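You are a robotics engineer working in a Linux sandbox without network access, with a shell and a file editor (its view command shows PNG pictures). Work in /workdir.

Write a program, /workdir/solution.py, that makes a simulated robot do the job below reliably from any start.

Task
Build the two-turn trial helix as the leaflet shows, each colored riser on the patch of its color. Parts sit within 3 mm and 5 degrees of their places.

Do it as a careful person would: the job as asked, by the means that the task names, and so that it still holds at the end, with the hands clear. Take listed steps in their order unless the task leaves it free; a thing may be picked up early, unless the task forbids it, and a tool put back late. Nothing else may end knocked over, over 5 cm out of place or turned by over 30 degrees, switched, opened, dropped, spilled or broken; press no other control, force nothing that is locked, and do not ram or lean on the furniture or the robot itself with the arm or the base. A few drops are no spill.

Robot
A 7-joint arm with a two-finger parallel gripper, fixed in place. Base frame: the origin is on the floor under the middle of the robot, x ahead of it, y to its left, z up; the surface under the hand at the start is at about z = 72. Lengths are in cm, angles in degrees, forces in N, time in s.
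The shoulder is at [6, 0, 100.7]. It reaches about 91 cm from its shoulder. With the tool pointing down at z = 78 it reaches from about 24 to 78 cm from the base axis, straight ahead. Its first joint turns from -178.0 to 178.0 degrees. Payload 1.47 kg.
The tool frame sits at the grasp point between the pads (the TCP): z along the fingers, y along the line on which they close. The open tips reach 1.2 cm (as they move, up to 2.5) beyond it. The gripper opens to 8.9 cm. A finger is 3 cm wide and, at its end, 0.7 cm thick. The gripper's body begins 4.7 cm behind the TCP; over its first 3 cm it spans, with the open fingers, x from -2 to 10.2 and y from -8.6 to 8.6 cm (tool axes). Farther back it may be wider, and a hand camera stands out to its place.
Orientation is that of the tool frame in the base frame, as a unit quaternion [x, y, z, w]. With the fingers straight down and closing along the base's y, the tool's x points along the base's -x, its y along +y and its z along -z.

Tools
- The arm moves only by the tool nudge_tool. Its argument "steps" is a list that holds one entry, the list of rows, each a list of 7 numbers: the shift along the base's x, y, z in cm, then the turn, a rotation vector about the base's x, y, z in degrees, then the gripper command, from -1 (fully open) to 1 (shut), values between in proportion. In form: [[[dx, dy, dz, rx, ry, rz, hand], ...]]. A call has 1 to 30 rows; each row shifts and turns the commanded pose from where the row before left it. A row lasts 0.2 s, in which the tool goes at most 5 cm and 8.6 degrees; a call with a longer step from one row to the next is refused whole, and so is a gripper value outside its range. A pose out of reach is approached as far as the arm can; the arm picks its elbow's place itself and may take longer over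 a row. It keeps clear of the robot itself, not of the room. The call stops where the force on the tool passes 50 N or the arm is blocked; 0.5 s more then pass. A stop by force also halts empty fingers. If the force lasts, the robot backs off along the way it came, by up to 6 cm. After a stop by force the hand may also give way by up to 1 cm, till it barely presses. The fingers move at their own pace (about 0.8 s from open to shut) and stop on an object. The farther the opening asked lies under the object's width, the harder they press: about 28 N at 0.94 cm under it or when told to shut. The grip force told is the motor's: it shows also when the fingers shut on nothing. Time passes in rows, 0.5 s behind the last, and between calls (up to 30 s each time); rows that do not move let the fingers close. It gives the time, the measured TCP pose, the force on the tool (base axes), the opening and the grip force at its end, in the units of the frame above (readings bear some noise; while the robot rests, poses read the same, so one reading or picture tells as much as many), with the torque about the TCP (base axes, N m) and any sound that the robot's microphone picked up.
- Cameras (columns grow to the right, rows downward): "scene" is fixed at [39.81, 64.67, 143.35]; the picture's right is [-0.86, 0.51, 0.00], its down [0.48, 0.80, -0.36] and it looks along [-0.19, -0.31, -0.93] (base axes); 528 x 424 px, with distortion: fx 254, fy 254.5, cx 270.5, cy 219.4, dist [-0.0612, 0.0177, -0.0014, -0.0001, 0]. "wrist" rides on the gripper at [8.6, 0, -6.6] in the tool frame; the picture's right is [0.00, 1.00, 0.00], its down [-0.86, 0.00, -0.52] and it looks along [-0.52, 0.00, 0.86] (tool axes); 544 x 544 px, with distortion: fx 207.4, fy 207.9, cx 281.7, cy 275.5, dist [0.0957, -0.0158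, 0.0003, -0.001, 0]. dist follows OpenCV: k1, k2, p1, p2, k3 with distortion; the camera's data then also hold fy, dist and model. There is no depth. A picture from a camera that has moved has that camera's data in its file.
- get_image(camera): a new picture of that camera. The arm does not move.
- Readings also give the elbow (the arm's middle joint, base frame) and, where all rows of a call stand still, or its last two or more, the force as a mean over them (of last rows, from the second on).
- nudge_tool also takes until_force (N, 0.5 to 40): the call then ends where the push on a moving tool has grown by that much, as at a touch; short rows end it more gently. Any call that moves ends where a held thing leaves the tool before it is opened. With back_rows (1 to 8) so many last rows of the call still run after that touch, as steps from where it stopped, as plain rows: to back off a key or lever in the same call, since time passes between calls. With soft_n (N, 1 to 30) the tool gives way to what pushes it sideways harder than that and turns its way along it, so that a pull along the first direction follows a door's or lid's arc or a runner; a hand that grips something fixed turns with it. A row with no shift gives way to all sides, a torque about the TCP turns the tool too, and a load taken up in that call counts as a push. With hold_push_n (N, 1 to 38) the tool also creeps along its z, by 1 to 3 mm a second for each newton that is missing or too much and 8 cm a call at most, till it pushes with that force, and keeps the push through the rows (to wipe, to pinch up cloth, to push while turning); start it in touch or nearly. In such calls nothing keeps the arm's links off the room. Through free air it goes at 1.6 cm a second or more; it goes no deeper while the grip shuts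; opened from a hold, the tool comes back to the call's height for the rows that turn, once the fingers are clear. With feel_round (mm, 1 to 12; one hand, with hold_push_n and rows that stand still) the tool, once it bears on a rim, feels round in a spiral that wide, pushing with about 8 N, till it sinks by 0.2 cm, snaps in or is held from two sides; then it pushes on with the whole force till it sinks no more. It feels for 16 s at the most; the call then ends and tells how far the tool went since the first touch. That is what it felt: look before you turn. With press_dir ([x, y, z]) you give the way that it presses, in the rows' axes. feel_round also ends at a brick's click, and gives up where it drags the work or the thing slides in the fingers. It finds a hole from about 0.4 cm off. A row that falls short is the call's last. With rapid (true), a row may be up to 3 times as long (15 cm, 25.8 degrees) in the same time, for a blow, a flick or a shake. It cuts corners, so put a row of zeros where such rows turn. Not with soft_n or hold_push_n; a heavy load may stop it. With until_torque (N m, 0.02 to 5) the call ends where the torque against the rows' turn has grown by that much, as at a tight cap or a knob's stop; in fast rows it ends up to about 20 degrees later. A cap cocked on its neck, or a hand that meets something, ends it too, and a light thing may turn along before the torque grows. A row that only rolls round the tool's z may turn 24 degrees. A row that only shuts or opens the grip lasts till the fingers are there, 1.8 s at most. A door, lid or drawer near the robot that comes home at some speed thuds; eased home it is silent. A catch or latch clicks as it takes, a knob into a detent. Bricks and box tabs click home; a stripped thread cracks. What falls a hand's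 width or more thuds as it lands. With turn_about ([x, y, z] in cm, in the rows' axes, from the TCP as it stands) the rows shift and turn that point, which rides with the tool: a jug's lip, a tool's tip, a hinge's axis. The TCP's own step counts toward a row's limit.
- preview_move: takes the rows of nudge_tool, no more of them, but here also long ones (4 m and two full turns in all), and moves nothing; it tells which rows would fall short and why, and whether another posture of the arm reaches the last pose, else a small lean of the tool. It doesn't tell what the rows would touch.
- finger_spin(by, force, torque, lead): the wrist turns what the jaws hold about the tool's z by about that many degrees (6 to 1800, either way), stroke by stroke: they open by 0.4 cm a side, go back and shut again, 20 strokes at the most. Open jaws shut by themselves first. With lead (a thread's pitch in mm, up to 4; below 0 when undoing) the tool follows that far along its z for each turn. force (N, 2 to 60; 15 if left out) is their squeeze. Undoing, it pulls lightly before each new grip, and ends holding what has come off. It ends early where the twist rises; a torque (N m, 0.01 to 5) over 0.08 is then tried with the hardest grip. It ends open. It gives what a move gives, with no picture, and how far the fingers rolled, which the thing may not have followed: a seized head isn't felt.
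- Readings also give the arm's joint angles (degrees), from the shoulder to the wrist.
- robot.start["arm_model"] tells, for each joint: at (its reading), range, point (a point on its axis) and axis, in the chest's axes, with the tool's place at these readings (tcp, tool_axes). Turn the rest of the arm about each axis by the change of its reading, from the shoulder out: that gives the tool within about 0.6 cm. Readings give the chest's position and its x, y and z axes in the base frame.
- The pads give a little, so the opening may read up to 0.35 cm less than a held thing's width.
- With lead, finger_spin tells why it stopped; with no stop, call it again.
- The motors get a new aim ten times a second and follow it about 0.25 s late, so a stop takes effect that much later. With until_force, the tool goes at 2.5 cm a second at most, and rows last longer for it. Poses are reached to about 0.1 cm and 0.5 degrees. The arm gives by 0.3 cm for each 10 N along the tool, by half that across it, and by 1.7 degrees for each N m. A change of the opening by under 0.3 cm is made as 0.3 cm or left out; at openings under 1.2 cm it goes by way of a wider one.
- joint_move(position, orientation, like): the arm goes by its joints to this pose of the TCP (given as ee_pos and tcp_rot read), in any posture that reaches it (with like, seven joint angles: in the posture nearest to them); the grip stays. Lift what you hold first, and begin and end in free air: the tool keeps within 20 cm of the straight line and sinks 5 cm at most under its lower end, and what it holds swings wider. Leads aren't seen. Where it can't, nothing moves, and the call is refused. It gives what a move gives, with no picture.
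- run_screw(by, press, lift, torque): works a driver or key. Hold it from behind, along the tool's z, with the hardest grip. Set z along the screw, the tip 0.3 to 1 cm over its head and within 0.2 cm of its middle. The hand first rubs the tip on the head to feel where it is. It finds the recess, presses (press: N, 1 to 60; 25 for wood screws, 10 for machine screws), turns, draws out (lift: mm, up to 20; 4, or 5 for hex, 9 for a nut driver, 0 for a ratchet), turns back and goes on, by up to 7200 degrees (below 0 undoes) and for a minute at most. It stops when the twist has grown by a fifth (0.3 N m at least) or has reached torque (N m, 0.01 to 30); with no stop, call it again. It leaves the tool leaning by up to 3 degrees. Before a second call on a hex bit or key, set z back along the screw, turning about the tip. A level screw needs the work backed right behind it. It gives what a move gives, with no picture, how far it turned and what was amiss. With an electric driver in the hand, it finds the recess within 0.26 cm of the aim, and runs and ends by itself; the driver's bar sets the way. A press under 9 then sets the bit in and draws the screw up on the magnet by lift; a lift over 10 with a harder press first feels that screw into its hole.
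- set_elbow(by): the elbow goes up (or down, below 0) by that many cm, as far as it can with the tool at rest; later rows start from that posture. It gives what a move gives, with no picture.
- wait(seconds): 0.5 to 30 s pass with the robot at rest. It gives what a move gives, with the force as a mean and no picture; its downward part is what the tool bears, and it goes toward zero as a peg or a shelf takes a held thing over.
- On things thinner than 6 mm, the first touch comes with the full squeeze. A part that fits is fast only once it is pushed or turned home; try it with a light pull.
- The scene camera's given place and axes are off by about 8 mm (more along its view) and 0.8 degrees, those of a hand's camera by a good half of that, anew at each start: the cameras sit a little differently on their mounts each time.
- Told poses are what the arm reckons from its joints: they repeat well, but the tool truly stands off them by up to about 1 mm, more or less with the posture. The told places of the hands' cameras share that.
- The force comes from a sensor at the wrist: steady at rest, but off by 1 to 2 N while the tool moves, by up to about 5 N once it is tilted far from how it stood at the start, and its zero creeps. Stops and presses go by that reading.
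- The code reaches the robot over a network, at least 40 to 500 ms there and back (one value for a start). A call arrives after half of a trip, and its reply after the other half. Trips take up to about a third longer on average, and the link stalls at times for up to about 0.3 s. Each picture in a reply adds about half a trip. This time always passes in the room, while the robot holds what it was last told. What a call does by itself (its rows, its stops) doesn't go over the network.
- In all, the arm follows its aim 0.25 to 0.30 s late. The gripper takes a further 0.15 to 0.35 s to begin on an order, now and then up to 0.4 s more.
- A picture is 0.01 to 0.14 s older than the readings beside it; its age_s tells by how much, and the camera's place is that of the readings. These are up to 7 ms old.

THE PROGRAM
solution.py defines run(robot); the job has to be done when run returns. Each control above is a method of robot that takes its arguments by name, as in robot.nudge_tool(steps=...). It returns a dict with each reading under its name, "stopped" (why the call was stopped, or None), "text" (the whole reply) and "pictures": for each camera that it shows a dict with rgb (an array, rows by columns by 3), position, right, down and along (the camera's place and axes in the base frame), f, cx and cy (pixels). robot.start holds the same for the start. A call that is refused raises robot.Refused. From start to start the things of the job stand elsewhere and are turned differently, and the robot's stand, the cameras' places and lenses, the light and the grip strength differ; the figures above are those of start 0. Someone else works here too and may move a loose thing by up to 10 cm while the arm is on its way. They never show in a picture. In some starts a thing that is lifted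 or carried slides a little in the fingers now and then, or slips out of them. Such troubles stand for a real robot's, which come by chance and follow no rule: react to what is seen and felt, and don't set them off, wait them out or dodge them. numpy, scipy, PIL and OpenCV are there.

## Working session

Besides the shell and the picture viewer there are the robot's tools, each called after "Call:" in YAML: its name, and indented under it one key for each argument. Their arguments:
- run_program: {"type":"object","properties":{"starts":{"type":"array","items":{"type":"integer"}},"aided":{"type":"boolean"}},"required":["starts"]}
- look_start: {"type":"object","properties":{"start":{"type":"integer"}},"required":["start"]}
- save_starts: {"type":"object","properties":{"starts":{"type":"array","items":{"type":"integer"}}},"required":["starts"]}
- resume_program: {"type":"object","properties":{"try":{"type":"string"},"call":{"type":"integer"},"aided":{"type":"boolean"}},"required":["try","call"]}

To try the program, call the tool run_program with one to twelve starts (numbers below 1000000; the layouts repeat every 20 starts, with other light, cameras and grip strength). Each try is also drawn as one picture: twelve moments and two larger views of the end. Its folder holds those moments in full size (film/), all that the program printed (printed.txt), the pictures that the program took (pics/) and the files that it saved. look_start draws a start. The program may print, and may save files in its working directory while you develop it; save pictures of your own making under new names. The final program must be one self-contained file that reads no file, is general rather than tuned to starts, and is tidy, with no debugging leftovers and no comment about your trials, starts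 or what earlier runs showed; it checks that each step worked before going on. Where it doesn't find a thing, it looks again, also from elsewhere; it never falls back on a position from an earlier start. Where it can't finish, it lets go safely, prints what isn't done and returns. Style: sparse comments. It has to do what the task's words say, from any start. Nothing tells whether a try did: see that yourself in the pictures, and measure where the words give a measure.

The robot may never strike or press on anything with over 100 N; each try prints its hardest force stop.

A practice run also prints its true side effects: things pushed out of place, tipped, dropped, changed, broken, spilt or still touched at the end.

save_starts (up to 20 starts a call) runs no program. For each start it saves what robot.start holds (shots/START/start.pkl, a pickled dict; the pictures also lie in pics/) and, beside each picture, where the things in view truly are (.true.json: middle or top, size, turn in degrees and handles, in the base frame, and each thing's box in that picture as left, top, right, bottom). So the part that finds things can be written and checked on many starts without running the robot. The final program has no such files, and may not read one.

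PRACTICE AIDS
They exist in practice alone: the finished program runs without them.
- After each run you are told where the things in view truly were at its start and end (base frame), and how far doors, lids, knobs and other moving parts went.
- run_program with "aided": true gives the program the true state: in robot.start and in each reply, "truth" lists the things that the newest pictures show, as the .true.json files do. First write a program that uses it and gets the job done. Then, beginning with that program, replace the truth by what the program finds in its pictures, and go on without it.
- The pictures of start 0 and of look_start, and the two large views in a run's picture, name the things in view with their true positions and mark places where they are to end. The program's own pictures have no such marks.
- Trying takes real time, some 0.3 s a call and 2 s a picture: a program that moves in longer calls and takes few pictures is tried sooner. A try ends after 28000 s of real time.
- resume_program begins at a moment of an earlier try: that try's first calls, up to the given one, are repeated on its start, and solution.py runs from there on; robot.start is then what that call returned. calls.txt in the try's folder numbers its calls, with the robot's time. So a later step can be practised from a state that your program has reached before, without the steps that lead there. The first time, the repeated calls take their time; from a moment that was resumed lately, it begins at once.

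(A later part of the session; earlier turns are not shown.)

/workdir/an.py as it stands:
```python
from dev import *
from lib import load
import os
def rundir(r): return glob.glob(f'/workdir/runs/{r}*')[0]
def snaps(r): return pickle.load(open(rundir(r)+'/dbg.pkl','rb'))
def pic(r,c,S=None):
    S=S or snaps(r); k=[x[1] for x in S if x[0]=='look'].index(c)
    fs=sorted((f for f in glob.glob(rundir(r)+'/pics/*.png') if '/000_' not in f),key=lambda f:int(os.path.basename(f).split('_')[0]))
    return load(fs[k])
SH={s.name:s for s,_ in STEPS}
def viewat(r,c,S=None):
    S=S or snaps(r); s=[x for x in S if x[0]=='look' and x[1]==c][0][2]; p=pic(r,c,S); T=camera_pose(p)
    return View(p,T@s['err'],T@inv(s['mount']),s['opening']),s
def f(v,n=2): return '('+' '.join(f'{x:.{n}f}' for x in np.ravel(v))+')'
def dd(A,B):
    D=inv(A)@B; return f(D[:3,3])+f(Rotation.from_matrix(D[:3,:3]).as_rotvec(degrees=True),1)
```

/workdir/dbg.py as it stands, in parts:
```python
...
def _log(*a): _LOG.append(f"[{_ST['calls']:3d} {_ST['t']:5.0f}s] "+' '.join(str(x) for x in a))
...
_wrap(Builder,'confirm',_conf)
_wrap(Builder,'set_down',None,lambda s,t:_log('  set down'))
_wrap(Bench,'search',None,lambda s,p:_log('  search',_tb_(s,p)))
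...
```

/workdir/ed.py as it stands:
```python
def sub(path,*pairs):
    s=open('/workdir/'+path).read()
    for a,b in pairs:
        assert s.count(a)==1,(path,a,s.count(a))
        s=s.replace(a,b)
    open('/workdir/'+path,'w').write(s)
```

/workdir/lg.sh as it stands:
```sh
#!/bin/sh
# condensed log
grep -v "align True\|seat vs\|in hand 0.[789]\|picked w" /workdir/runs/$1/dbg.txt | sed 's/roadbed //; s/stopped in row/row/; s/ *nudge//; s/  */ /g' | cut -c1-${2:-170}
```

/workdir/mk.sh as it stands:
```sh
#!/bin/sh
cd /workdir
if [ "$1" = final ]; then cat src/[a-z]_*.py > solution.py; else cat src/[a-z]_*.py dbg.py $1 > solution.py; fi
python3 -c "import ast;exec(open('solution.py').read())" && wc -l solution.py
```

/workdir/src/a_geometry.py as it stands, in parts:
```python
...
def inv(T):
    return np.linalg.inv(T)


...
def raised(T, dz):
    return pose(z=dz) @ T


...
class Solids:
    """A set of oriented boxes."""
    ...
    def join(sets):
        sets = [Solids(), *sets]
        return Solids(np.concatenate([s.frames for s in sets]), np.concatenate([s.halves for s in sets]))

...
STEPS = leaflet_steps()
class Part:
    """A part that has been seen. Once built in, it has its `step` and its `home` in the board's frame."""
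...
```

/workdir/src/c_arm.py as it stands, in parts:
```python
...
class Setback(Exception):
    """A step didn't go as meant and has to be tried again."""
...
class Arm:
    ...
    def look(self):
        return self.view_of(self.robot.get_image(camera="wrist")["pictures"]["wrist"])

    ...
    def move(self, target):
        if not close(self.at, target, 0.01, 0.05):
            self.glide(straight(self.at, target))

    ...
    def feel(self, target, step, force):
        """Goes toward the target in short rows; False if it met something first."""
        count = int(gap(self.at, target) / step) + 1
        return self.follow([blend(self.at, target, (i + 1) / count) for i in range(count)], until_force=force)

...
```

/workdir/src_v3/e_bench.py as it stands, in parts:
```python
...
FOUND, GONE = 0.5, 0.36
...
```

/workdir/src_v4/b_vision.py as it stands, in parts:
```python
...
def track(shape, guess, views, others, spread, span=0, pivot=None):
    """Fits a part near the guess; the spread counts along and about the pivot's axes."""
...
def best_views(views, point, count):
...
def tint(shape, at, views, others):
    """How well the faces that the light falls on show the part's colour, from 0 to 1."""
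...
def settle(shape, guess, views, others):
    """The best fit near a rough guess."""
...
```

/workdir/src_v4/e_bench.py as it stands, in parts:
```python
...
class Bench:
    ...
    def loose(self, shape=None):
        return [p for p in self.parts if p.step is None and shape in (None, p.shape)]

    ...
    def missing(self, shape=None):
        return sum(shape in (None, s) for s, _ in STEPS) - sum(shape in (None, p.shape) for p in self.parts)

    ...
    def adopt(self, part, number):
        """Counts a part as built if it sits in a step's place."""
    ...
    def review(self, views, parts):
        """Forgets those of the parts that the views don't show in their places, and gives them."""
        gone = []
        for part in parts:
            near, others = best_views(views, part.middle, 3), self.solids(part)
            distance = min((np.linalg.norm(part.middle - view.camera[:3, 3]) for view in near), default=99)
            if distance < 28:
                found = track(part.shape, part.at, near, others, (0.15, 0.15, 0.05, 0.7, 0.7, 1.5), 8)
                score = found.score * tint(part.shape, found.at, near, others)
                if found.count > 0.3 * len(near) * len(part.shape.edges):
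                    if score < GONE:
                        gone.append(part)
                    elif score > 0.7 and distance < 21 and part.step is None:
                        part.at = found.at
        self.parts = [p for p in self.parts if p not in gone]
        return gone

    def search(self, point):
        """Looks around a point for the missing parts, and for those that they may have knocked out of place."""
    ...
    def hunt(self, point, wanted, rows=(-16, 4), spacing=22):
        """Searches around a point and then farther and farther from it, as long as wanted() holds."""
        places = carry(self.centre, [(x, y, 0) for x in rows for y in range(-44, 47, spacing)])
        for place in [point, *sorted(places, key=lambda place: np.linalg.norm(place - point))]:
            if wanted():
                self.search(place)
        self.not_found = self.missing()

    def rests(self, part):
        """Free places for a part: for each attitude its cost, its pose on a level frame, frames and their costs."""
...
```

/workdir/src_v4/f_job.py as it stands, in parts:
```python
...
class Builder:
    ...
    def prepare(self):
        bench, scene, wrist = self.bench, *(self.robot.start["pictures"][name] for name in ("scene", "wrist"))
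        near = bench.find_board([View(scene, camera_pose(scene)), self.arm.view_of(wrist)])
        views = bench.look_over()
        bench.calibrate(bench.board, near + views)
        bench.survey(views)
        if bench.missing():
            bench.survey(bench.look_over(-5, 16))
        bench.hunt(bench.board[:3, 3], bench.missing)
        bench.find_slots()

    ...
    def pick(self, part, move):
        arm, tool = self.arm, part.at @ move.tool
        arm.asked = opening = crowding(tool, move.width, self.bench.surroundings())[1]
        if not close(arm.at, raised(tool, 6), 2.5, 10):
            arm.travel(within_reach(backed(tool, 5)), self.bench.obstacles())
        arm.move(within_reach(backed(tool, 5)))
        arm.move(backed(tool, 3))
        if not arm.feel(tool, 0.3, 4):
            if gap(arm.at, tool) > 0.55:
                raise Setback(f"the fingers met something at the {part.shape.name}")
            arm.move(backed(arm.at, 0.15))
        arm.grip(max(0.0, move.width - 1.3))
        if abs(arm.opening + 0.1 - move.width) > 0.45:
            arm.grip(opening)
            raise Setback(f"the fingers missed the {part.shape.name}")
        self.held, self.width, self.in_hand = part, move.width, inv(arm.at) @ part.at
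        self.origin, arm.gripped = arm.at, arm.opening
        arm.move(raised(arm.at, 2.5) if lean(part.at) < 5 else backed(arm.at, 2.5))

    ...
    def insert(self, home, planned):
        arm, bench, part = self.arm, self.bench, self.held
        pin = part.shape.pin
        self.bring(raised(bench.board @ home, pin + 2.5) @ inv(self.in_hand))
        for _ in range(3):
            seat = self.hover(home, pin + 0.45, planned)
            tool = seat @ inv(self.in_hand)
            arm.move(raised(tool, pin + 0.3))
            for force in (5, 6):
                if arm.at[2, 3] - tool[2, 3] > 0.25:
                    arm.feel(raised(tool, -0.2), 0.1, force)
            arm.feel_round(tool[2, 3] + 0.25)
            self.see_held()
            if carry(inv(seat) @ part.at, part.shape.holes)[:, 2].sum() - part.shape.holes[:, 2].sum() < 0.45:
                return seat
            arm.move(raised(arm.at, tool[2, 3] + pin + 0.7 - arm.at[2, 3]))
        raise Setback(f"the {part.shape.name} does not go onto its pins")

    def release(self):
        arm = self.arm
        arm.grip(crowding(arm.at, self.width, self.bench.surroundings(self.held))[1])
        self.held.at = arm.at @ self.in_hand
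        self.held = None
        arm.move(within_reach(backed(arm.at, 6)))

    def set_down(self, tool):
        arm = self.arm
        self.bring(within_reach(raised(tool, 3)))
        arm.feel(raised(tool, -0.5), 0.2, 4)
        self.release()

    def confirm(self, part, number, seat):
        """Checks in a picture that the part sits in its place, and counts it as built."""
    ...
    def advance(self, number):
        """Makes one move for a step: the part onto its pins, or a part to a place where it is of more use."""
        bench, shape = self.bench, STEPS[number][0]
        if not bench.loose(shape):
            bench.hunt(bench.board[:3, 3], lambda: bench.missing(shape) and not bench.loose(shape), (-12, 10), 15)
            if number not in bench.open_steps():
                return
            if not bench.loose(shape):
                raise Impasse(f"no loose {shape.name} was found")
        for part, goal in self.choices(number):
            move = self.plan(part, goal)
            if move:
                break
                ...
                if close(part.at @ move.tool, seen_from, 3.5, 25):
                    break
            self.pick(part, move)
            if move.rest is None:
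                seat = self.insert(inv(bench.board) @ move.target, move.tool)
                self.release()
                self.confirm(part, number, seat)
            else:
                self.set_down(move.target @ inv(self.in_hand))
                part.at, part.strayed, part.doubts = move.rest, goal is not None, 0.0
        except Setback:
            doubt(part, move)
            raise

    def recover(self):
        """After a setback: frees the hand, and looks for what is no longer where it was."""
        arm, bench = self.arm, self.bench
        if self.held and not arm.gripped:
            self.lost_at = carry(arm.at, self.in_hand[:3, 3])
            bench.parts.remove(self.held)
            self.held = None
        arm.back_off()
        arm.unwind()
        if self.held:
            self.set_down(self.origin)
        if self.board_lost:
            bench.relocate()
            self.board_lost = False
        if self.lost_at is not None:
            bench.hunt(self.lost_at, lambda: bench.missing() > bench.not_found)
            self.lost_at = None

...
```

```bash
cd /workdir && export OMP_NUM_THREADS=1 OPENBLAS_NUM_THREADS=1 && cat dev.py && cat > t_a.py <<'E'
from an import *
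import sys
def check(r,cs,verbose=False):
    S=snaps(r); vs=[viewat(r,c,S) for c in cs]; views=[v for v,_ in vs]; s=vs[-1][1]
    P=[Part(SH[n],at) for n,at,_,_ in s['parts']]
    for p,x in zip(P,s['parts']): p.step=x[2]
    out=[]
    for p in P:
        if p.step is None: continue
        near=best_views(views,p.middle,3); o=Solids.join([q.solids for q in P if q is not p])
        if not near: continue
        d=min(np.linalg.norm(p.middle-v.camera[:3,3]) for v in near)
        a=track(p.shape,p.at,near,o,(0.15,0.15,0.05,0.7,0.7,1.5),8); sc=a.score*tint(p.shape,a.at,near,o)
        ratio=a.count/len(near)/len(p.shape.edges)
        if sc<0.62 and d<28:
            b=settle(p.shape,p.at,near,o)
            out.append(f"   {p.step:2d} {p.shape.name[:6]} d{d:.0f} {sc:.2f}/{a.count} ratio {ratio:.2f} | {b.score:.2f}/{b.count} {dd(p.at,b.at)}")
    print(r,cs[0]); print('\n'.join(out))
if sys.argv[1]=='96':
    r='022_start96'; S=snaps(r); L=[x[1] for x in S if x[0]=='look']
    print(L)
else:
  for d in sorted(glob.glob(f'runs/{sys.argv[1]}_*')):
    r=os.path.basename(d); S=snaps(r); L=[x[1] for x in S if x[0]=='look']
    check(r,L[-6:])
E
(timeout 550 python3 t_a.py 019 > /tmp/a19.txt 2>&1 &) ; timeout 550 python3 t_a.py 021 > /tmp/a21.txt 2>&1; sleep 5; cat /tmp/a19.txt /tmp/a21.txt; ./lg.sh 022_start96 150 | sed -n '/DROP 4\|DROP 5\|DROP 6/,$p' | head -80
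```

```text
import sys,glob,pickle,time,json
src=''.join(open(f).read() for f in sorted(glob.glob('/workdir/src/[a-z]_*.py')))
exec(src)
from lib import sheet
MOUNT0=pose(8.65,0,-6.645,yaw=90,roll=-31.16)
def mkview(p,cal=np.eye(4)):
    T=camera_pose(p); return View(p,T@cal,T@inv(MOUNT0),p['grip_width'])
def draw(view,items,blockers=Solids(),s=2,crop=None):
    im=cv2.resize(view.rgb.astype(np.uint8),None,fx=s,fy=s,interpolation=cv2.INTER_CUBIC)
    for shape,T,*c in items:
        e=moved_edges(T,shape.edges); e=e[view.visible(e,Solids.join([blockers,Solids() if shape is ARC else shape.solids.grown(-.02).moved(T)]))]
        for u in (view.project(e[:,:3])+.5)*s-.5: cv2.circle(im,(int(round(u[0]*16)),int(round(u[1]*16))),14,c[0] if c else (0,255,255),-1,cv2.LINE_AA,4)
    if crop is not None:
        u=(view.project(np.array(crop[0]))*s).astype(int); h=crop[1]*s; im=cv2.copyMakeBorder(im,h,h,h,h,0)[max(0,u[1]):u[1]+2*h,max(0,u[0]):u[0]+2*h]
    return im
def survey(n): return pickle.load(open(glob.glob(f'/workdir/runs/00[45]_start{n}/log.pkl')[0],'rb'))
019_start43 644
    7 feeder d21 0.40/4 ratio 0.01 | 1.00/1 (-0.10 -0.49 0.08)(-18.0 0.2 0.1)
019_start44 624
    7 feeder d23 0.60/8 ratio 0.02 | 0.93/4 (0.03 0.09 -0.01)(-0.1 -0.0 -25.4)
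019_start47 646
    5 roadbe d21 0.45/70 ratio 0.07 | 0.46/69 (-0.00 -0.00 -0.01)(-0.0 0.0 0.0)
    6 roadbe d20 0.38/150 ratio 0.16 | 0.38/149 (-0.05 -0.02 -0.03)(-0.0 0.1 0.2)
   13 roadbe d19 0.60/357 ratio 0.38 | 0.67/352 (-0.06 -0.00 -0.10)(0.4 1.8 0.2)
    9 roadbe d19 0.55/128 ratio 0.14 | 0.60/114 (-0.02 0.01 -0.15)(-0.2 0.3 0.1)
019_start49 562
    4 roadbe d21 0.55/69 ratio 0.07 | 0.55/69 (0.03 0.15 -0.09)(0.1 0.5 0.5)
    6 roadbe d19 0.60/123 ratio 0.13 | 0.64/114 (0.02 -0.05 -0.12)(-0.3 0.3 -0.4)
    7 feeder d20 0.00/0 ratio 0.00 | 0.86/4 (-0.10 0.54 0.10)(18.1 0.0 0.4)
019_start50 564
    9 roadbe d19 0.47/96 ratio 0.10 | 0.54/91 (-0.02 0.02 -0.29)(0.2 0.3 0.2)
    6 roadbe d21 0.38/124 ratio 0.13 | 0.41/125 (-0.06 -0.05 -0.03)(-0.1 -0.0 0.4)
    5 roadbe d22 0.43/92 ratio 0.10 | 0.48/86 (0.13 0.01 -0.13)(-0.0 0.2 0.1)
019_start52 594
    6 roadbe d20 0.53/152 ratio 0.16 | 0.53/154 (-0.03 0.02 0.01)(0.1 0.4 -0.1)
    5 roadbe d21 0.54/83 ratio 0.09 | 0.55/82 (-0.02 -0.01 -0.01)(-0.0 -0.0 0.1)
    9 roadbe d18 0.54/109 ratio 0.12 | 0.56/108 (-0.03 -0.00 0.03)(-0.1 0.9 -0.0)
    7 feeder d23 0.47/7 ratio 0.01 | 0.94/6 (-0.03 -0.49 0.08)(-17.9 0.4 -0.1)
019_start53 570
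    6 roadbe d19 0.54/131 ratio 0.14 | 0.54/131 (0.03 0.02 0.02)(-0.1 0.4 -0.2)
019_start56 586
    6 roadbe d20 0.33/106 ratio 0.11 | 0.33/105 (0.00 0.04 -0.01)(0.0 0.0 -0.3)
    9 roadbe d19 0.52/104 ratio 0.11 | 0.53/98 (0.10 -0.11 -0.11)(-0.2 0.6 -0.3)
    5 roadbe d21 0.54/104 ratio 0.11 | 0.59/114 (-0.06 0.05 -0.09)(-0.2 0.1 0.1)
   13 roadbe d18 0.58/403 ratio 0.43 | 0.61/396 (0.00 -0.04 -0.08)(-0.2 1.4 0.1)
019_start59 630
    5 roadbe d21 0.57/86 ratio 0.09 | 0.58/82 (-0.04 -0.00 0.01)(-0.0 0.2 -0.0)
    9 roadbe d19 0.56/86 ratio 0.09 | 0.54/86 (0.05 0.04 -0.03)(-0.2 0.1 -0.3)
    6 roadbe d20 0.47/134 ratio 0.14 | 0.47/136 (-0.07 0.00 -0.01)(-0.0 0.0 -0.0)
    7 feeder d22 0.00/0 ratio 0.00 | 1.00/1 (0.13 0.28 0.06)(17.5 -4.0 -25.5)
019_start60 567
    6 roadbe d19 0.56/135 ratio 0.14 | 0.57/135 (-0.01 -0.01 -0.06)(0.1 0.5 0.2)
019_start62 556
    6 roadbe d20 0.48/136 ratio 0.14 | 0.51/139 (-0.05 -0.03 0.02)(0.2 0.2 0.2)
    5 roadbe d21 0.54/58 ratio 0.06 | 0.53/58 (0.05 0.01 0.01)(0.0 0.0 -0.1)
    9 roadbe d19 0.50/114 ratio 0.12 | 0.54/114 (-0.07 -0.00 -0.00)(-0.2 0.4 -0.0)
019_start71 563
    6 roadbe d19 0.55/147 ratio 0.16 | 0.54/146 (0.07 0.00 0.00)(-0.4 -0.4 -0.1)
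021_start46 604
    6 roadbe d19 0.61/123 ratio 0.13 | 0.63/121 (0.01 0.01 -0.04)(0.2 0.2 0.0)
    7 feeder d23 0.43/10 ratio 0.02 | 0.98/2 (-0.18 0.10 0.00)(0.2 0.2 0.9)
021_start48 556
    6 roadbe d21 0.36/92 ratio 0.10 | 0.38/94 (0.01 -0.07 -0.03)(-0.2 0.3 -0.6)
    9 roadbe d20 0.31/132 ratio 0.14 | 0.31/132 (-0.04 -0.00 -0.04)(0.0 0.1 0.1)
    5 roadbe d21 0.55/72 ratio 0.08 | 0.63/74 (0.17 0.00 -0.09)(-0.2 -0.1 0.0)
    4 roadbe d23 0.32/82 ratio 0.09 | 0.38/80 (0.09 -0.00 -0.15)(0.0 0.1 -0.3)
    7 feeder d24 0.00/0 ratio 0.00 | 1.00/1 (0.10 0.21 0.05)(17.4 -4.0 -25.9)
021_start54 581
    6 roadbe d20 0.50/87 ratio 0.09 | 0.52/98 (-0.03 -0.04 0.05)(0.3 0.5 -0.2)
    4 roadbe d22 0.44/82 ratio 0.09 | 0.44/87 (0.02 -0.00 0.00)(-0.0 0.0 0.0)
    5 roadbe d21 0.38/135 ratio 0.14 | 0.39/136 (-0.01 -0.00 0.07)(-0.1 0.1 -0.1)
    7 feeder d21 0.00/0 ratio 0.00 | 0.99/1 (-0.00 -0.34 0.05)(-17.8 -0.0 -0.6)
021_start55 571
    6 roadbe d19 0.50/156 ratio 0.17 | 0.50/154 (-0.01 0.03 -0.05)(-0.0 0.0 -0.2)
    5 roadbe d20 0.58/80 ratio 0.08 | 0.61/78 (0.07 -0.00 -0.16)(-0.3 0.2 0.1)
    7 feeder d22 0.38/3 ratio 0.01 | 0.99/1 (-0.18 0.50 0.07)(18.0 -0.0 -0.3)
021_start57 586
   13 roadbe d19 0.60/339 ratio 0.36 | 0.65/327 (0.01 0.04 -0.10)(-0.3 1.4 -0.5)
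    6 roadbe d20 0.46/157 ratio 0.17 | 0.46/157 (-0.01 -0.01 -0.00)(-0.0 0.1 0.1)
    9 roadbe d19 0.49/102 ratio 0.11 | 0.45/107 (-0.17 -2.20 -0.24)(-0.1 0.3 -10.0)
    5 roadbe d21 0.47/86 ratio 0.09 | 0.53/78 (0.14 0.02 -0.19)(-0.3 0.6 0.1)
021_start58 566
    9 roadbe d18 0.56/113 ratio 0.12 | 0.57/114 (-0.07 0.00 0.08)(-0.1 0.6 -0.1)
    6 roadbe d20 0.47/143 ratio 0.15 | 0.48/144 (-0.12 -0.03 0.08)(0.3 0.6 0.2)
    5 roadbe d20 0.56/94 ratio 0.10 | 0.56/89 (0.03 -0.02 -0.05)(-0.1 0.3 -0.0)
    7 feeder d23 0.00/0 ratio 0.00 | 0.94/1 (0.01 -0.00 0.00)(-0.0 0.0 0.0)
021_start61 567
    6 roadbe d19 0.50/148 ratio 0.16 | 0.50/148 (-0.01 0.00 -0.06)(-0.0 0.5 0.1)
    5 roadbe d19 0.58/74 ratio 0.08 | 0.61/61 (0.04 -0.01 -0.06)(-0.1 0.4 0.1)
021_start64 576
    5 roadbe d21 0.39/78 ratio 0.08 | 0.42/79 (0.09 0.06 -0.07)(-0.2 0.1 -0.0)
    6 roadbe d20 0.25/123 ratio 0.13 | 0.25/124 (-0.00 0.02 0.02)(0.0 0.4 -0.1)
    9 roadbe d19 0.40/124 ratio 0.13 | 0.42/122 (-0.01 -0.02 -0.10)(-0.1 0.3 0.3)
021_start65 627
    6 roadbe d20 0.53/119 ratio 0.13 | 0.55/120 (-0.09 -0.01 -0.03)(0.6 0.6 0.2)
    5 roadbe d21 0.61/57 ratio 0.06 | 0.67/51 (0.00 -0.01 -0.02)(0.0 0.1 0.1)
    9 roadbe d19 0.61/113 ratio 0.12 | 0.68/113 (0.02 0.02 -0.11)(-0.0 0.4 -0.0)
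    8 arch r d21 0.62/73 ratio 0.10 | 0.74/46 (0.08 0.07 -0.06)(0.3 -2.4 0.2)
    7 feeder d23 0.59/5 ratio 0.01 | 1.00/1 (-0.13 -0.27 0.03)(-0.4 -0.0 -26.0)
021_start67 576
    9 roadbe d18 0.46/122 ratio 0.13 | 0.46/124 (-0.00 0.00 0.00)(-0.0 0.0 -0.0)
    6 roadbe d20 0.36/149 ratio 0.16 | 0.40/149 (-0.04 0.02 0.02)(-0.7 -0.1 -0.3)
    5 roadbe d21 0.45/83 ratio 0.09 | 0.48/81 (-0.03 -0.05 -0.01)(-0.2 0.4 0.1)
    7 feeder d21 0.50/3 ratio 0.01 | 0.99/2 (0.18 -0.44 0.05)(-18.0 0.0 -0.0)
021_start79 627
    5 roadbe d21 0.46/84 ratio 0.09 | 0.49/79 (0.00 -0.00 -0.04)(-0.0 0.1 0.1)
    6 roadbe d20 0.42/144 ratio 0.15 | 0.44/144 (-0.02 -0.02 0.02)(-0.1 -0.0 0.1)
    9 roadbe d18 0.53/86 ratio 0.09 | 0.59/148 (-1.23 5.15 0.34)(0.2 0.1 25.7)
021_start80 582
    6 roadbe d20 0.31/130 ratio 0.14 | 0.31/128 (-0.03 -0.04 -0.05)(0.0 0.4 0.3)
    9 roadbe d19 0.55/104 ratio 0.11 | 0.58/102 (-0.05 0.01 -0.03)(-0.0 0.0 -0.0)
    5 roadbe d21 0.38/67 ratio 0.07 | 0.41/62 (0.08 0.03 -0.10)(-0.1 0.4 -0.1)
    8 arch r d20 0.62/64 ratio 0.09 | 0.62/60 (-0.04 0.05 -0.01)(0.1 0.1 -0.2)
[171 290s] DROP 4 arc
[172 299s] !!! insert the part has slipped out of the fingers
[173 300s] search (-6.1 7.5 10.9)
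[199 333s] RECOGNISE arc 0.59/1092 (-3.6 11.1 3.7) up (0.12 0.21 0.97)
[199 333s] === step 4 arc
[208 374s] inspect 0.64 (-0.03 -0.05 -0.11)(-0.0 1.7 0.1) lean 13.3 at (-4.3 9.8 2.7)
[208 374s] hold roadbe 0.8 (-0.1 -0.0 0.4) leans 13 0 w 4.1 
[221 397s] in hand 0.66/157 (-0.02 -0.01 0.03)(-0.2 0.2 -0.1)
[221 397s] inserted (-0.08 0.02 0.01)(-0.1 0.3 -0.1)
[225 403s] confirm (-0.10 -0.01 -0.03)(-0.6 -0.0 0.3) 0.66/152
[225 403s] === step 5 arc
[234 424s] inspect 0.65 (-0.02 -0.00 -0.05)(-0.4 1.4 0.3) lean 1.6 at (5.5 29.6 1.1)
[234 424s] hold roadbe 2.1 (-0.1 -0.0 0.4) leans 2 0 w 4.1 
[242 436s] DROP 5 arc
[243 443s] !!! insert the part has slipped out of the fingers
[244 444s] search (0.4 -8.9 9.6)
[263 468s] RECOGNISE arc 0.68/1081 (0.7 -4.0 3.0) up (-0.21 -0.24 0.95)
[263 468s] === step 5 arc
[272 509s] inspect 0.67 (-0.02 0.02 -0.07)(-0.1 1.0 0.4) lean 19.2 at (0.7 -5.1 1.7)
[272 509s] hold roadbe 1.4 (-0.1 0.1 0.7) leans 14 8 w 4.1 
[284 528s] 20 F (1.7 0.3 1.5) w 4.03 z 79.91 row 8: touch 
[285 530s] 17 F (1.1 0.1 1.1) w 4.03 z 79.96 row 6: touch 
[286 531s] 3 F (0.3 -0.6 4.8) w 4.03 z 79.9 
[287 533s] 3 F (2.1 -0.3 3.3) w 4.03 z 79.82 
[288 534s] 3 F (1.0 0.6 3.1) w 4.03 z 79.64 
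[289 536s] 5 F (0.7 0.4 3.6) w 3.99 z 79.49 
[290 537s] 3 F (-1.6 -1.5 5.1) w 3.99 z 79.44 
[291 539s] 3 F (0.5 -2.9 4.7) w 3.99 z 79.44 
[292 540s] 3 F (2.1 -0.5 3.2) w 3.99 z 79.37 
[293 542s] 3 F (1.1 0.9 3.4) w 3.99 z 79.23 
[294 543s] 3 F (-3.5 -2.2 6.2) w 3.99 z 79.27 
[295 544s] 3 F (1.6 -2.2 3.4) w 3.99 z 79.3 
[296 546s] 3 F (2.3 -0.2 3.6) w 3.99 z 79.23 
[297 547s] 3 F (-0.1 0.9 5.6) w 3.99 z 79.21 
[298 548s] 3 F (-5.5 -3.3 8.4) w 3.99 z 79.22 
[299 550s] 3 F (0.8 -3.4 3.6) w 3.99 z 79.28 
[300 551s] 3 F (3.5 -0.1 3.6) w 3.99 z 79.22 
[301 553s] 3 F (-0.4 1.1 6.0) w 3.99 z 79.22 
[302 554s] 3 F (-5.1 -2.9 6.9) w 3.99 z 79.26 
[303 556s] 3 F (0.8 -4.5 4.4) w 3.99 z 79.28 
[304 557s] 3 F (3.6 -0.2 3.6) w 3.99 z 79.26 
[305 557s] in hand 0.69/160 (-0.01 0.10 0.13)(5.4 0.8 0.0)
[311 566s] 20 F (1.1 0.0 1.4) w 3.99 z 79.89 row 7: touch 
[312 568s] 18 F (1.1 0.0 1.7) w 3.99 z 79.89 row 6: touch 
[313 569s] 3 F (0.9 -0.8 4.9) w 3.99 z 79.86 
[314 570s] 3 F (1.2 -0.5 2.9) w 3.99 z 79.86 
[315 572s] 3 F (0.0 0.2 3.6) w 3.99 z 79.75 
[316 573s] 3 F (-1.0 -1.1 4.3) w 3.99 z 79.62 
[317 574s] 3 F (1.3 -1.8 3.8) w 3.99 z 79.61 
[318 576s] 3 F (1.9 -0.9 3.3) w 3.99 z 79.58 
[319 577s] 3 F (-0.5 0.2 3.6) w 4.03 z 79.45 
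[320 579s] 3 F (-2.1 -1.0 5.3) w 4.03 z 79.38 
[321 580s] 3 F (0.3 -3.1 4.4) w 4.03 z 79.39 
[322 582s] 3 F (1.4 -0.8 3.3) w 4.03 z 79.32 
[323 583s] 3 F (-0.8 0.9 3.5) w 4.03 z 79.27 
[324 584s] 3 F (-5.0 -2.5 6.9) w 4.03 z 79.18 
[325 586s] 3 F (-0.1 -3.8 3.6) w 4.03 z 79.23 
[326 587s] 3 F (2.9 -0.9 3.0) w 4.03 z 79.18 
[327 588s] 3 F (-1.4 1.1 5.4) w 4.03 z 79.17 
[328 590s] 3 F (-4.8 -3.2 6.7) w 4.03 z 79.2 
[329 591s] 3 F (0.4 -4.8 3.1) w 4.03 z 79.25 
[330 593s] 3 F (3.5 0.1 2.9) w 4.03 z 79.2 
[337 600s] 20 F (0.7 -0.3 1.4) w 4.03 z 79.8 row 7: touch 
[338 603s] 18 F (1.0 0.0 1.1) w 4.03 z 79.79 row 6: touch 
[339 604s] 3 F (0.6 -1.2 5.1) w 4.03 z 79.76 
[340 605s] 3 F (1.7 0.1 2.8) w 4.03 z 79.73 
[341 607s] 3 F (0.0 -0.2 3.6) w 4.03 z 79.57 
[342 608s] 5 F (-0.5 -0.1 3.5) w 4.03 z 79.47 
[343 610s] 3 F (-2.3 -0.8 4.7) w 4.03 z 79.37 
[344 611s] 3 F (0.5 -2.2 3.8) w 4.03 z 79.37 
[345 613s] 3 F (1.5 -1.0 3.6) w 4.03 z 79.3 
[346 614s] 3 F (0.2 0.6 3.4) w 4.03 z 79.17 
[347 616s] 3 F (-4.4 -2.6 5.7) w 4.03 z 79.12 
[348 617s] 3 F (0.1 -2.9 2.9) w 4.03 z 79.14 
[349 618s] 3 F (0.8 -0.8 3.3) w 4.03 z 79.08 
[350 620s] 3 F (-0.6 1.0 4.6) w 4.03 z 79.05 
[351 621s] 3 F (-5.5 -3.4 7.9) w 4.03 z 79.09 
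[352 622s] 3 F (0.5 -3.7 3.4) w 4.03 z 79.12 
[353 624s] 3 F (3.0 0.2 3.4) w 4.03 z 79.07 
[354 625s] 3 F (-1.0 1.1 5.2) w 4.03 z 79.04 
```

```bash
cd /workdir && python3 - <<'E'
from ed import sub
sub('src/e_bench.py',
("                    if score < GONE:\n","                    if score < (GONE if part.step is None else FOUND):\n"),
("""            if wanted():
                self.search(place)
        self.not_found""","""            self.search(place)
            if not wanted():
                break
        self.not_found"""))
sub('src/f_job.py',
("        bench.hunt(bench.board[:3, 3], bench.missing)\n","        if bench.missing():\n            bench.hunt(bench.board[:3, 3], bench.missing)\n"),
("""        raise Setback(f"the {part.shape.name} does not go onto its pins")""","""        self.lost_at = seat[:3, 3]
        raise Setback(f"the {part.shape.name} does not go onto its pins")"""),
("lambda: bench.missing(shape) and not bench.loose(shape), (-12, 10), 15)","lambda: bench.missing(shape) and not bench.loose(shape), (-12, 10), 15)"))
E
./lg.sh 022_start96 150 | grep -v ' F (' | sed -n '/^\[305/,$p' | head -60; ls *.py
```

```text
[305 557s] in hand 0.69/160 (-0.01 0.10 0.13)(5.4 0.8 0.0)
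[359 631s] !!! insert the arc does not go onto its pins
[360 633s] set down
[365 642s] === step 5 arc
[371 652s] !!! inspect the arc is no longer in its place
[372 654s] search (1.0 -5.5 5.6)
[390 676s] RECOGNISE arc 0.72/1088 (0.7 -2.8 1.5) up (-0.06 -0.07 1.00)
[390 676s] === step 5 arc
[396 705s] inspect 0.65 (-0.05 0.01 -0.09)(0.0 1.5 0.1) lean 6.3 at (0.6 -4.1 0.3)
[404 728s] inspect 0.68 (0.01 0.02 -0.07)(-0.5 0.1 0.2) lean 6.6 at (0.7 -4.1 0.2)
[404 728s] hold roadbe 18.6 (-2.8 7.7 1.2) leans 0 7 w 4.1 PARK (2.8 48.6 -0.0) lean 0 -> 0
[409 748s] set down
[418 769s] === step 5 arc
[427 787s] inspect 0.59 (0.03 -0.20 -0.55)(-4.0 3.2 0.6) lean 5.1 at (3.0 48.6 -0.6)
[427 787s] !!! advance there is no way to hold the arc
[428 792s] === step 5 arc
[435 808s] inspect 0.65 (-0.05 0.04 -0.13)(-0.4 1.8 0.2) lean 1.7 at (-0.6 29.6 1.1)
[435 808s] hold roadbe 0.1 (-0.1 -0.0 0.4) leans 2 0 w 4.1 
[471 862s] in hand 0.62/160 (0.01 0.13 0.07)(5.8 1.0 0.1)
[473 864s] in hand 0.68/157 (-0.02 -0.01 -0.03)(-0.1 0.5 0.1)
[475 867s] in hand 0.68/162 (-0.01 0.00 -0.00)(0.0 0.3 -0.0)
[497 899s] in hand 0.63/157 (-0.03 0.07 0.03)(3.6 1.4 0.1)
[499 901s] in hand 0.69/159 (-0.01 0.00 -0.02)(0.0 0.5 0.1)
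[501 903s] in hand 0.67/156 (-0.00 0.00 -0.01)(-0.0 0.1 0.0)
[523 935s] in hand 0.66/158 (-0.02 0.06 0.05)(3.1 0.9 0.1)
[524 937s] !!! insert the arc does not go onto its pins
[525 938s] set down
[531 953s] === step 5 arc
[537 965s] !!! inspect the arc is no longer in its place
[538 967s] search (-0.5 29.5 2.7)
[558 994s] RECOGNISE arc 0.65/1092 (-1.9 29.7 2.3) up (-0.01 -0.01 1.00)
[558 994s] === step 5 arc
[565 1028s] inspect 0.64 (-0.02 -0.05 -0.13)(0.2 1.2 0.3) lean 2.0 at (-0.5 29.6 1.1)
[565 1028s] hold roadbe 0.2 (-0.1 -0.0 0.4) leans 2 0 w 4.1 
[599 1080s] in hand 0.69/159 (-0.00 0.11 0.10)(5.6 0.8 -0.0)
[601 1082s] in hand 0.69/159 (0.00 0.00 -0.00)(0.1 0.0 -0.0)
[625 1118s] in hand 0.63/160 (-0.01 0.10 0.08)(4.8 1.1 -0.1)
[627 1120s] in hand 0.68/160 (0.01 0.01 -0.01)(0.1 0.0 0.1)
[629 1122s] in hand 0.65/157 (-0.02 -0.00 -0.01)(-0.0 0.4 -0.1)
[651 1154s] in hand 0.68/158 (-0.01 0.06 0.05)(3.2 0.8 0.2)
[652 1156s] !!! insert the arc does not go onto its pins
[653 1158s] set down
[659 1173s] === step 5 arc
[665 1182s] !!! inspect the arc is no longer in its place
[666 1184s] search (-0.4 29.6 2.6)
[686 1211s] RECOGNISE arc 0.66/1092 (-1.7 29.7 2.3) up (-0.02 -0.00 1.00)
[686 1211s] === step 5 arc
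[693 1252s] inspect 0.66 (-0.02 -0.02 -0.14)(-0.2 1.1 0.3) lean 2.2 at (-0.4 29.6 1.0)
[693 1252s] hold roadbe 0.2 (-0.1 -0.0 0.4) leans 2 0 w 4.1 
[727 1304s] in hand 0.69/158 (-0.01 0.10 0.09)(4.8 0.9 -0.1)
[729 1306s] in hand 0.69/158 (-0.01 -0.01 -0.02)(-0.1 0.4 0.1)
[753 1341s] in hand 0.65/160 (-0.01 0.11 0.14)(6.0 0.7 0.0)
[757 1346s] in hand 0.67/159 (-0.02 0.00 -0.00)(0.1 0.2 -0.2)
[779 1378s] in hand 0.69/158 (-0.00 0.06 0.05)(3.3 0.6 0.1)
[780 1380s] !!! insert the arc does not go onto its pins
[781 1382s] set down
[787 1397s] === step 5 arc
[793 1406s] !!! inspect the arc is no longer in its place
[794 1408s] search (-0.3 29.5 2.5)
[814 1435s] RECOGNISE arc 0.66/1092 (-1.7 29.7 2.3) up (-0.02 -0.01 1.00)
an.py
calls.py
dbg.py
dev.py
devmove.py
ed.py
exp_drop.py
exp_j.py
lib.py
meas.py
mkdrops.py
mosaic.py
rub.py
sol_021.py
solution.py
survey_only.py
sv.py
t_a.py
t_b.py
t_b2.py
t_basin.py
t_blk.py
t_board.py
t_col.py
t_det.py
t_det2.py
t_f.py
t_far.py
t_inh.py
t_ins.py
t_j.py
t_plan.py
t_plan2.py
t_survey.py
t_sweep.py
t_tint.py
torture.py
unwind.py
zv.py
```

```bash
cd /workdir && python3 - <<'E'
from ed import sub
sub('src/f_job.py',
("        self.origin, arm.gripped = arm.at, arm.opening\n","        self.origin, arm.gripped = (arm.at, part.at), arm.opening\n"),
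("""            self.set_down(self.origin)
""","""            self.set_down(*self.origin)
"""),
("""    def set_down(self, tool):
        arm = self.arm
""","""    def set_down(self, tool, rest):
        arm, part = self.arm, self.held
"""),
("""        arm.feel(raised(tool, -0.5), 0.2, 4)
        self.release()
""","""        arm.feel(raised(tool, -0.5), 0.2, 4)
        self.release()
        part.at = rest
"""),
("""                self.set_down(move.target @ inv(self.in_hand))
                part.at, part.strayed, part.doubts = move.rest, goal is not None, 0.0
""","""                self.set_down(move.target @ inv(self.in_hand), move.rest)
                part.strayed, part.doubts = goal is not None, 0.0
"""))
sub('dbg.py',("lambda s,t:_log('  set down')","lambda s,*t:_log('  set down')"))
E
cat > mkinject.py <<'E'
# python3 mkinject.py RUN CALL -> inject.py : state of the first look after CALL
from an import *
r,c=sys.argv[1],int(sys.argv[2])
s=[x for x in snaps(r) if x[0]=='look' and x[1]>c][0][2]
L=lambda T:np.round(T,5).tolist()
parts=[(n,L(at),st) for n,at,st,_ in s['parts']]
open('inject.py','w').write(f'''
def _prep(self):
    b=self.bench; SH={{s.name:s for s,_ in STEPS}}
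    b.board=np.array({L(s['board'])}); b.table=np.array({L(s['table'])}); b.slots=[np.array(T) for T in {[L(T) for T in s['slots']]}]
    self.arm.mount_error=np.array({L(s['err'])}); self.arm.room=b.centre; self.arm.look()
    for n,at,st in {parts}:
        p=Part(SH[n],np.array(at)); b.parts.append(p)
        if st is not None: b.adopt(p,st) or print('not adopted',n,st)
Builder.prepare=_prep
''')
E
export OMP_NUM_THREADS=1 OPENBLAS_NUM_THREADS=1; python3 mkinject.py 022_start96 558 && ./mk.sh inject.py && sed -n 555,562p runs/022_start96/calls.txt | cut -c1-150
```

```text
1943 solution.py
555 990.5 s get_image
556 992.4 s nudge_tool
557 993.6 s nudge_tool
558 993.9 s get_image
559 1022.5 s nudge_tool
560 1023.9 s joint_move
561 1025.3 s nudge_tool
562 1025.5 s get_image
```

Call:
resume_program:
  try: "022_start96"
  call: 558

```text
start 96: the program ran to its end; ended at 1938 s after 561 calls; force stops 0; side effects: none; picture: runs/023_start96/film.png
truly, at the start (base frame, cm): helix baseboard middle [50.2, 37.5, 72.8], turned -45.0 degrees; red riser middle [42.1, 45.6, 74.3], turned 45.0 degrees; yellow riser middle [42.1, 29.4, 74.8], turned -45.0 degrees; green riser middle [58.7, 46.0, 75.4], turned -45.0 degrees; blue riser middle [58.3, 29.4, 75.9], turned 45.0 degrees; arch riser middle [12.5, 60.0, 75.2], turned -93.0 degrees; arch riser middle [19.0, 48.9, 75.5], turned -100.0 degrees; arch riser middle [56.8, 13.6, 75.5], turned 44.0 degrees; arch riser middle [62.8, 7.5, 75.5], turned 44.0 degrees; arch riser middle [67.3, -1.0, 75.5], turned -68.0 degrees; roadbed arc middle [27.8, 57.0, 74.2], turned -45.0 degrees; roadbed arc middle [68.7, 13.3, 74.2], turned -46.0 degrees; roadbed arc middle [32.1, 61.3, 74.2], turned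 -45.0 degrees; roadbed arc middle [73.1, 17.6, 74.2], turned -46.0 degrees; roadbed arc middle [36.4, 65.6, 74.2], turned -45.0 degrees; roadbed arc middle [77.4, 21.8, 74.2], turned -46.0 degrees
truly, at the end (base frame, cm): helix baseboard middle [50.3, 37.7, 72.8], turned -45.0 degrees; yellow riser middle [50.4, 25.6, 74.8], turned 91.0 degrees; green riser middle [62.4, 37.7, 75.4], turned 0.0 degrees; blue riser middle [50.3, 49.7, 75.9], turned 90.0 degrees; arch riser middle [38.4, 37.6, 81.6], turned -179.0 degrees; arch riser middle [38.4, 37.6, 77.2], turned -179.0 degrees; arch riser middle [50.4, 25.7, 78.3], turned 91.0 degrees; arch riser middle [62.3, 37.8, 79.4], turned 0.0 degrees; arch riser middle [50.3, 49.7, 80.5], turned 90.0 degrees; roadbed arc middle [57.8, 30.3, 76.4], turned -134.0 degrees; roadbed arc middle [43.0, 30.2, 79.7], turned 135.0 degrees; roadbed arc middle [42.9, 45.1, 83.0], turned 46.0 degrees; roadbed arc middle [42.9, 45.0, 78.6], turned 46.0 degrees; roadbed arc middle [43.0, 30.2, 75.3], turned 135.0 degrees; roadbed arc middle [57.7, 45.1, 77.5], turned -45.0 degrees; roadbed arc middle [57.7, 45.2, 81.9], turned -45.0 degrees
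Trying again: the roadbed arc does not go onto its pins.
The helix is built.
```

```bash
cd /workdir && ./lg.sh 023_start96 150 | grep -v ' F (' | head -50
```

```text
[ 1 0s] === step 5 arc
[ 8 1010s] inspect 0.63 (-0.02 -0.04 -0.10)(0.2 1.1 0.3) lean 1.9 at (-0.6 29.6 1.1)
[ 8 1010s] hold roadbe 0.1 (-0.1 -0.0 0.4) leans 2 0 w 4.1 
[ 42 1062s] in hand 0.65/161 (0.01 0.11 0.11)(5.6 0.6 -0.0)
[ 44 1066s] in hand 0.69/159 (-0.00 0.00 0.00)(0.1 0.1 -0.0)
[ 69 1102s] in hand 0.65/160 (0.01 0.09 0.10)(4.6 0.4 -0.0)
[ 71 1104s] in hand 0.67/158 (0.00 0.01 -0.02)(0.1 0.0 0.1)
[ 73 1107s] in hand 0.69/156 (-0.00 0.00 0.00)(0.0 0.2 -0.0)
[ 95 1139s] in hand 0.67/159 (-0.02 0.06 0.07)(3.2 0.7 -0.0)
[ 96 1141s] !!! insert the arc does not go onto its pins
[ 97 1142s] set down
[103 1157s] search (0.2 -12.0 3.4)
[132 1195s] review gone [('green riser', 2, '(8.6 -8.4 0.9)')]
[132 1195s] RECOGNISE green riser 0.76/530 (9.1 -8.4 3.1) up (0.13 0.00 0.99)
[132 1195s] === step 2 green riser
[138 1225s] inspect 0.79 (-0.00 0.02 -0.05)(0.2 0.6 -0.1) lean 6.6 at (8.9 -8.3 1.3)
[138 1225s] hold green 0.4 (-0.2 0.0 1.8) leans 1 8 w 4.0 
[151 1243s] inserted (0.08 0.01 -0.15)(0.0 -0.4 -0.1)
[155 1248s] confirm (0.01 -0.00 -0.14)(0.0 0.3 -0.1) 0.84/71
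[155 1248s] === step 5 arc
[161 1262s] inspect 0.68 (0.06 0.07 -0.03)(0.2 -0.0 -0.2) lean 1.8 at (-0.5 29.7 1.1)
[161 1262s] hold roadbe 2.6 (-0.2 2.1 0.5) leans 2 0 w 4.1 
[177 1291s] inserted (0.02 0.03 -0.02)(0.2 0.3 -0.2)
[181 1296s] confirm (0.00 0.07 -0.05)(0.1 0.1 0.2) 0.68/157
[181 1296s] === step 6 arc
[187 1312s] inspect 0.69 (0.01 0.00 -0.10)(0.4 0.9 0.2) lean 2.1 at (9.6 -30.4 1.0)
[187 1312s] hold roadbe 7.9 (0.0 0.8 0.5) leans 16 17 w 4.1 
[200 1336s] inserted (0.08 -0.01 0.07)(-0.3 -0.0 -0.0)
[204 1342s] confirm (-0.05 0.03 -0.05)(0.3 0.3 0.4) 0.71/158
[204 1342s] === step 7 feeder terminal
[211 1353s] inspect 0.81 (0.03 -0.01 0.02)(-0.0 0.0 0.1) lean 1.3 at (-12.9 21.1 0.6)
[211 1353s] hold feeder 1.5 (-0.0 -1.3 0.5) leans 1 0 w 3.8 
[221 1369s] in hand 0.69/81 (0.00 0.00 0.00)(0.0 0.1 -0.1)
[228 1380s] in hand 0.62/81 (0.01 -0.00 -0.00)(-0.1 -0.1 0.1)
[228 1380s] inserted (0.07 0.05 0.20)(-0.1 -0.0 0.4)
[232 1386s] confirm (-0.02 -0.01 -0.10)(-0.1 -0.1 0.5) 0.78/92
[232 1386s] === step 8 arch riser
[238 1394s] inspect 0.90 (0.02 -0.02 0.03)(-0.1 0.2 -0.1) lean 0.3 at (-13.9 30.1 0.6)
[238 1394s] hold arch r 0.1 (-0.0 0.0 2.6) leans 0 0 w 4.0 
[253 1419s] inserted (0.01 0.04 -0.10)(0.1 0.0 0.0)
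[257 1424s] confirm (0.06 0.03 -0.02)(-0.0 0.1 0.1) 0.88/86
[257 1424s] === step 9 arc
[264 1437s] inspect 0.65 (-0.05 0.05 -0.05)(0.8 3.0 0.2) lean 1.6 at (3.5 -30.3 1.1)
[264 1437s] hold roadbe 3.0 (-0.1 -0.1 0.4) leans 8 8 w 4.1 
[280 1465s] inserted (0.00 -0.01 -0.04)(-0.0 0.3 0.4)
[284 1470s] confirm (-0.07 0.05 -0.09)(0.3 -0.0 0.3) 0.68/144
[284 1470s] === step 10 arch riser
[291 1480s] inspect 0.90 (0.03 0.00 0.00)(0.0 0.0 0.0) lean 0.1 at (-12.2 -21.6 0.6)
[291 1480s] hold arch r 0.1 (-0.0 0.0 2.6) leans 0 0 w 4.0 
[307 1504s] inserted (0.05 -0.02 0.03)(0.3 -0.2 0.1)
```

View /workdir/runs/023_start96/film.png

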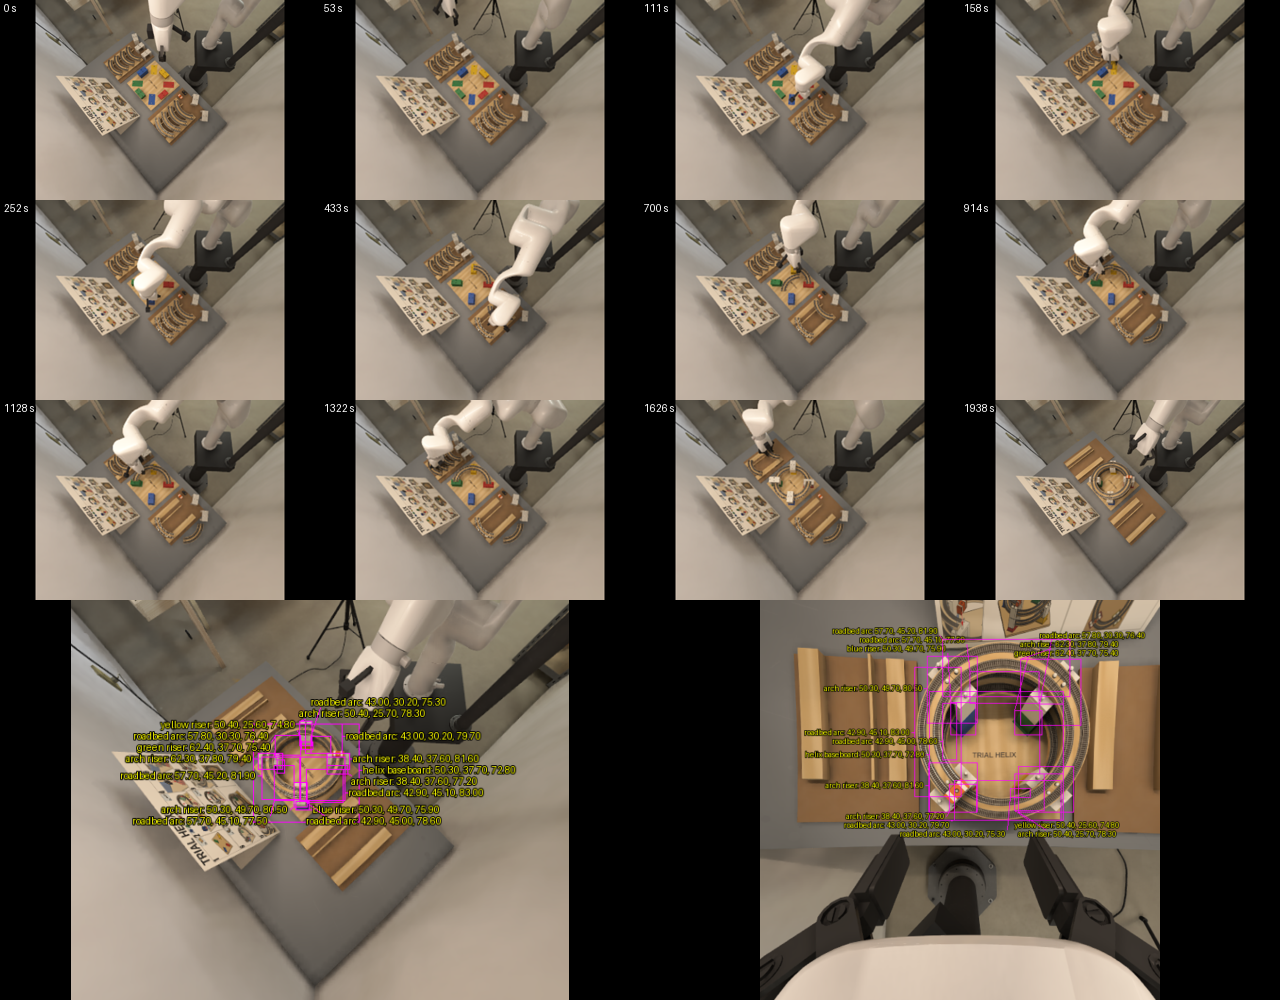

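```bash
cd /workdir && ./mk.sh final && awk 'length>120{print FILENAME":"FNR": "length": "$0}' src/*.py; python3 -m pyflakes solution.py 2>&1 | head; python3 - <<'E'
import ast,re,collections
s=open('solution.py').read(); t=ast.parse(s)
names=collections.Counter(re.findall(r'[A-Za-z_][A-Za-z_0-9]*',s))
for n in ast.walk(t):
    if isinstance(n,(ast.FunctionDef,ast.ClassDef)) and names[n.name]<2: print('unused def',n.name)
    if isinstance(n,ast.Name) and isinstance(n.ctx,ast.Store) and names[n.id]<2: print('unused',n.id,n.lineno)
    if isinstance(n,ast.Attribute) and isinstance(n.ctx,ast.Store) and names[n.attr]<2: print('unused attr',n.attr)
    if isinstance(n,ast.alias) and names[n.asname or n.name]<2: print('unused import',n.name)
for fn in ast.walk(t):
    if isinstance(fn,ast.FunctionDef):
        st={n.id for n in ast.walk(fn) if isinstance(n,ast.Name) and isinstance(n.ctx,ast.Store)}|{a.arg for a in fn.args.args}
        ld={n.id for n in ast.walk(fn) if isinstance(n,ast.Name) and isinstance(n.ctx,ast.Load)}
        u=st-ld-{'_','self'}
        if u: print(fn.name,u)
tops={n.name for n in t.body if isinstance(n,(ast.FunctionDef,ast.ClassDef))}
for fn in ast.walk(t):
    if isinstance(fn,ast.FunctionDef):
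        st={n.id for n in ast.walk(fn) if isinstance(n,ast.Name) and isinstance(n.ctx,ast.Store)}|{a.arg for a in fn.args.args}
        if st&tops: print('shadow',fn.name,st&tops)
E
grep -n '#' solution.py; sed -n 355,372p src/a_geometry.py
```

```text
1858 solution.py
src/b_vision.py:135: 129:         moves = np.vstack([moves, moves[np.arange(1200) % len(moves)] + rng.normal(size=(1200, len(spread))) * spread * scatter])
src/b_vision.py:398: 123:         if len(poses) < 24 and not any(close(T @ turn, other, 1.0, 1.5 * step) for other in poses for turn in shape.turns):
src/c_arm.py:190: 121:         return [[blend(self.at, unspun, s) @ pose(yaw=spin * s) for s in (leg + shares) / count] for leg in range(count)]
src/e_bench.py:265: 122:                 outline[tuple(np.round(carry(pose(yaw=yaw) @ attitude, shape.skin)[:, :2].T / cell + 24).astype(int))] = 1
python3.13: No module named pyflakes
unused def run
screw_heads {'y'}
place {'view'}
blockers {'view'}
place {'view'}
shadow propose {'best'}
shadow best_views {'line'}
shadow slide_to_holes {'support'}
shadow stretch {'line'}
shadow azimuth {'line'}
shadow hide {'line'}
shadow match {'best'}
shadow worth {'line'}
shadow swing {'sweep'}
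26:# Colours as log(red / green), log(blue / green) and the spread of each.
35:# ---------------------------------------------------------------- poses and solids
206:# ---------------------------------------------------------------- the parts' shapes
399:# The leaflet's stand and the bench's two ends, seen from the middle between the racks.
446:# ---------------------------------------------------------------- seeing
448:# The share of its edges by which a thing counts as found, and under which it counts as gone.
767:# ---------------------------------------------------------------- finding a part that has tumbled
865:# ---------------------------------------------------------------- the arm
1087:# ---------------------------------------------------------------- ways to hold a part and to move it
1093:# The ways that a part can lie, each with a cost for how far that is from upright.
1270:# ---------------------------------------------------------------- what is on the table
1550:# ---------------------------------------------------------------- building
        edges.append([[*on_arc(radius, angle, 0.5), *tangent, *UNDER, *UNDER, PLAIN]])
    for angle in np.arange(-40, 41, 10):
        deck = pose(*on_arc(RADIUS, angle), yaw=angle, roll=3.3)
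        boxes.append(Solids.box((-2, 2), (-1.1, 1.1), (-0.5, 0)).moved(deck))

    def weights(points):
        across = np.abs(np.hypot(points[..., 0] + RADIUS, points[..., 1]) - RADIUS)
        inside = np.abs(np.arctan2(points[..., 1], points[..., 0] + RADIUS)) < np.radians(end)
        return inside * ((across < 0.46) * 1.0 - ((across > 0.6) & (across < 1.75)))

    holes = [(*on_arc(hole_radius, s * hole_angle)[:2], RISE * (s > 0)) for s in (-1, 1)]
    return Shape("roadbed arc", np.concatenate(edges), Solids.join(boxes), 1.55, [("wood", weights)], holes,
                 symmetric=False)


def station(quarter, z=0.0):
    """A place on the helix in the board's frame, counted in quarter turns from the red patch."""
    return pose(yaw=90 * quarter) @ pose(RADIUS, 0, z)
```

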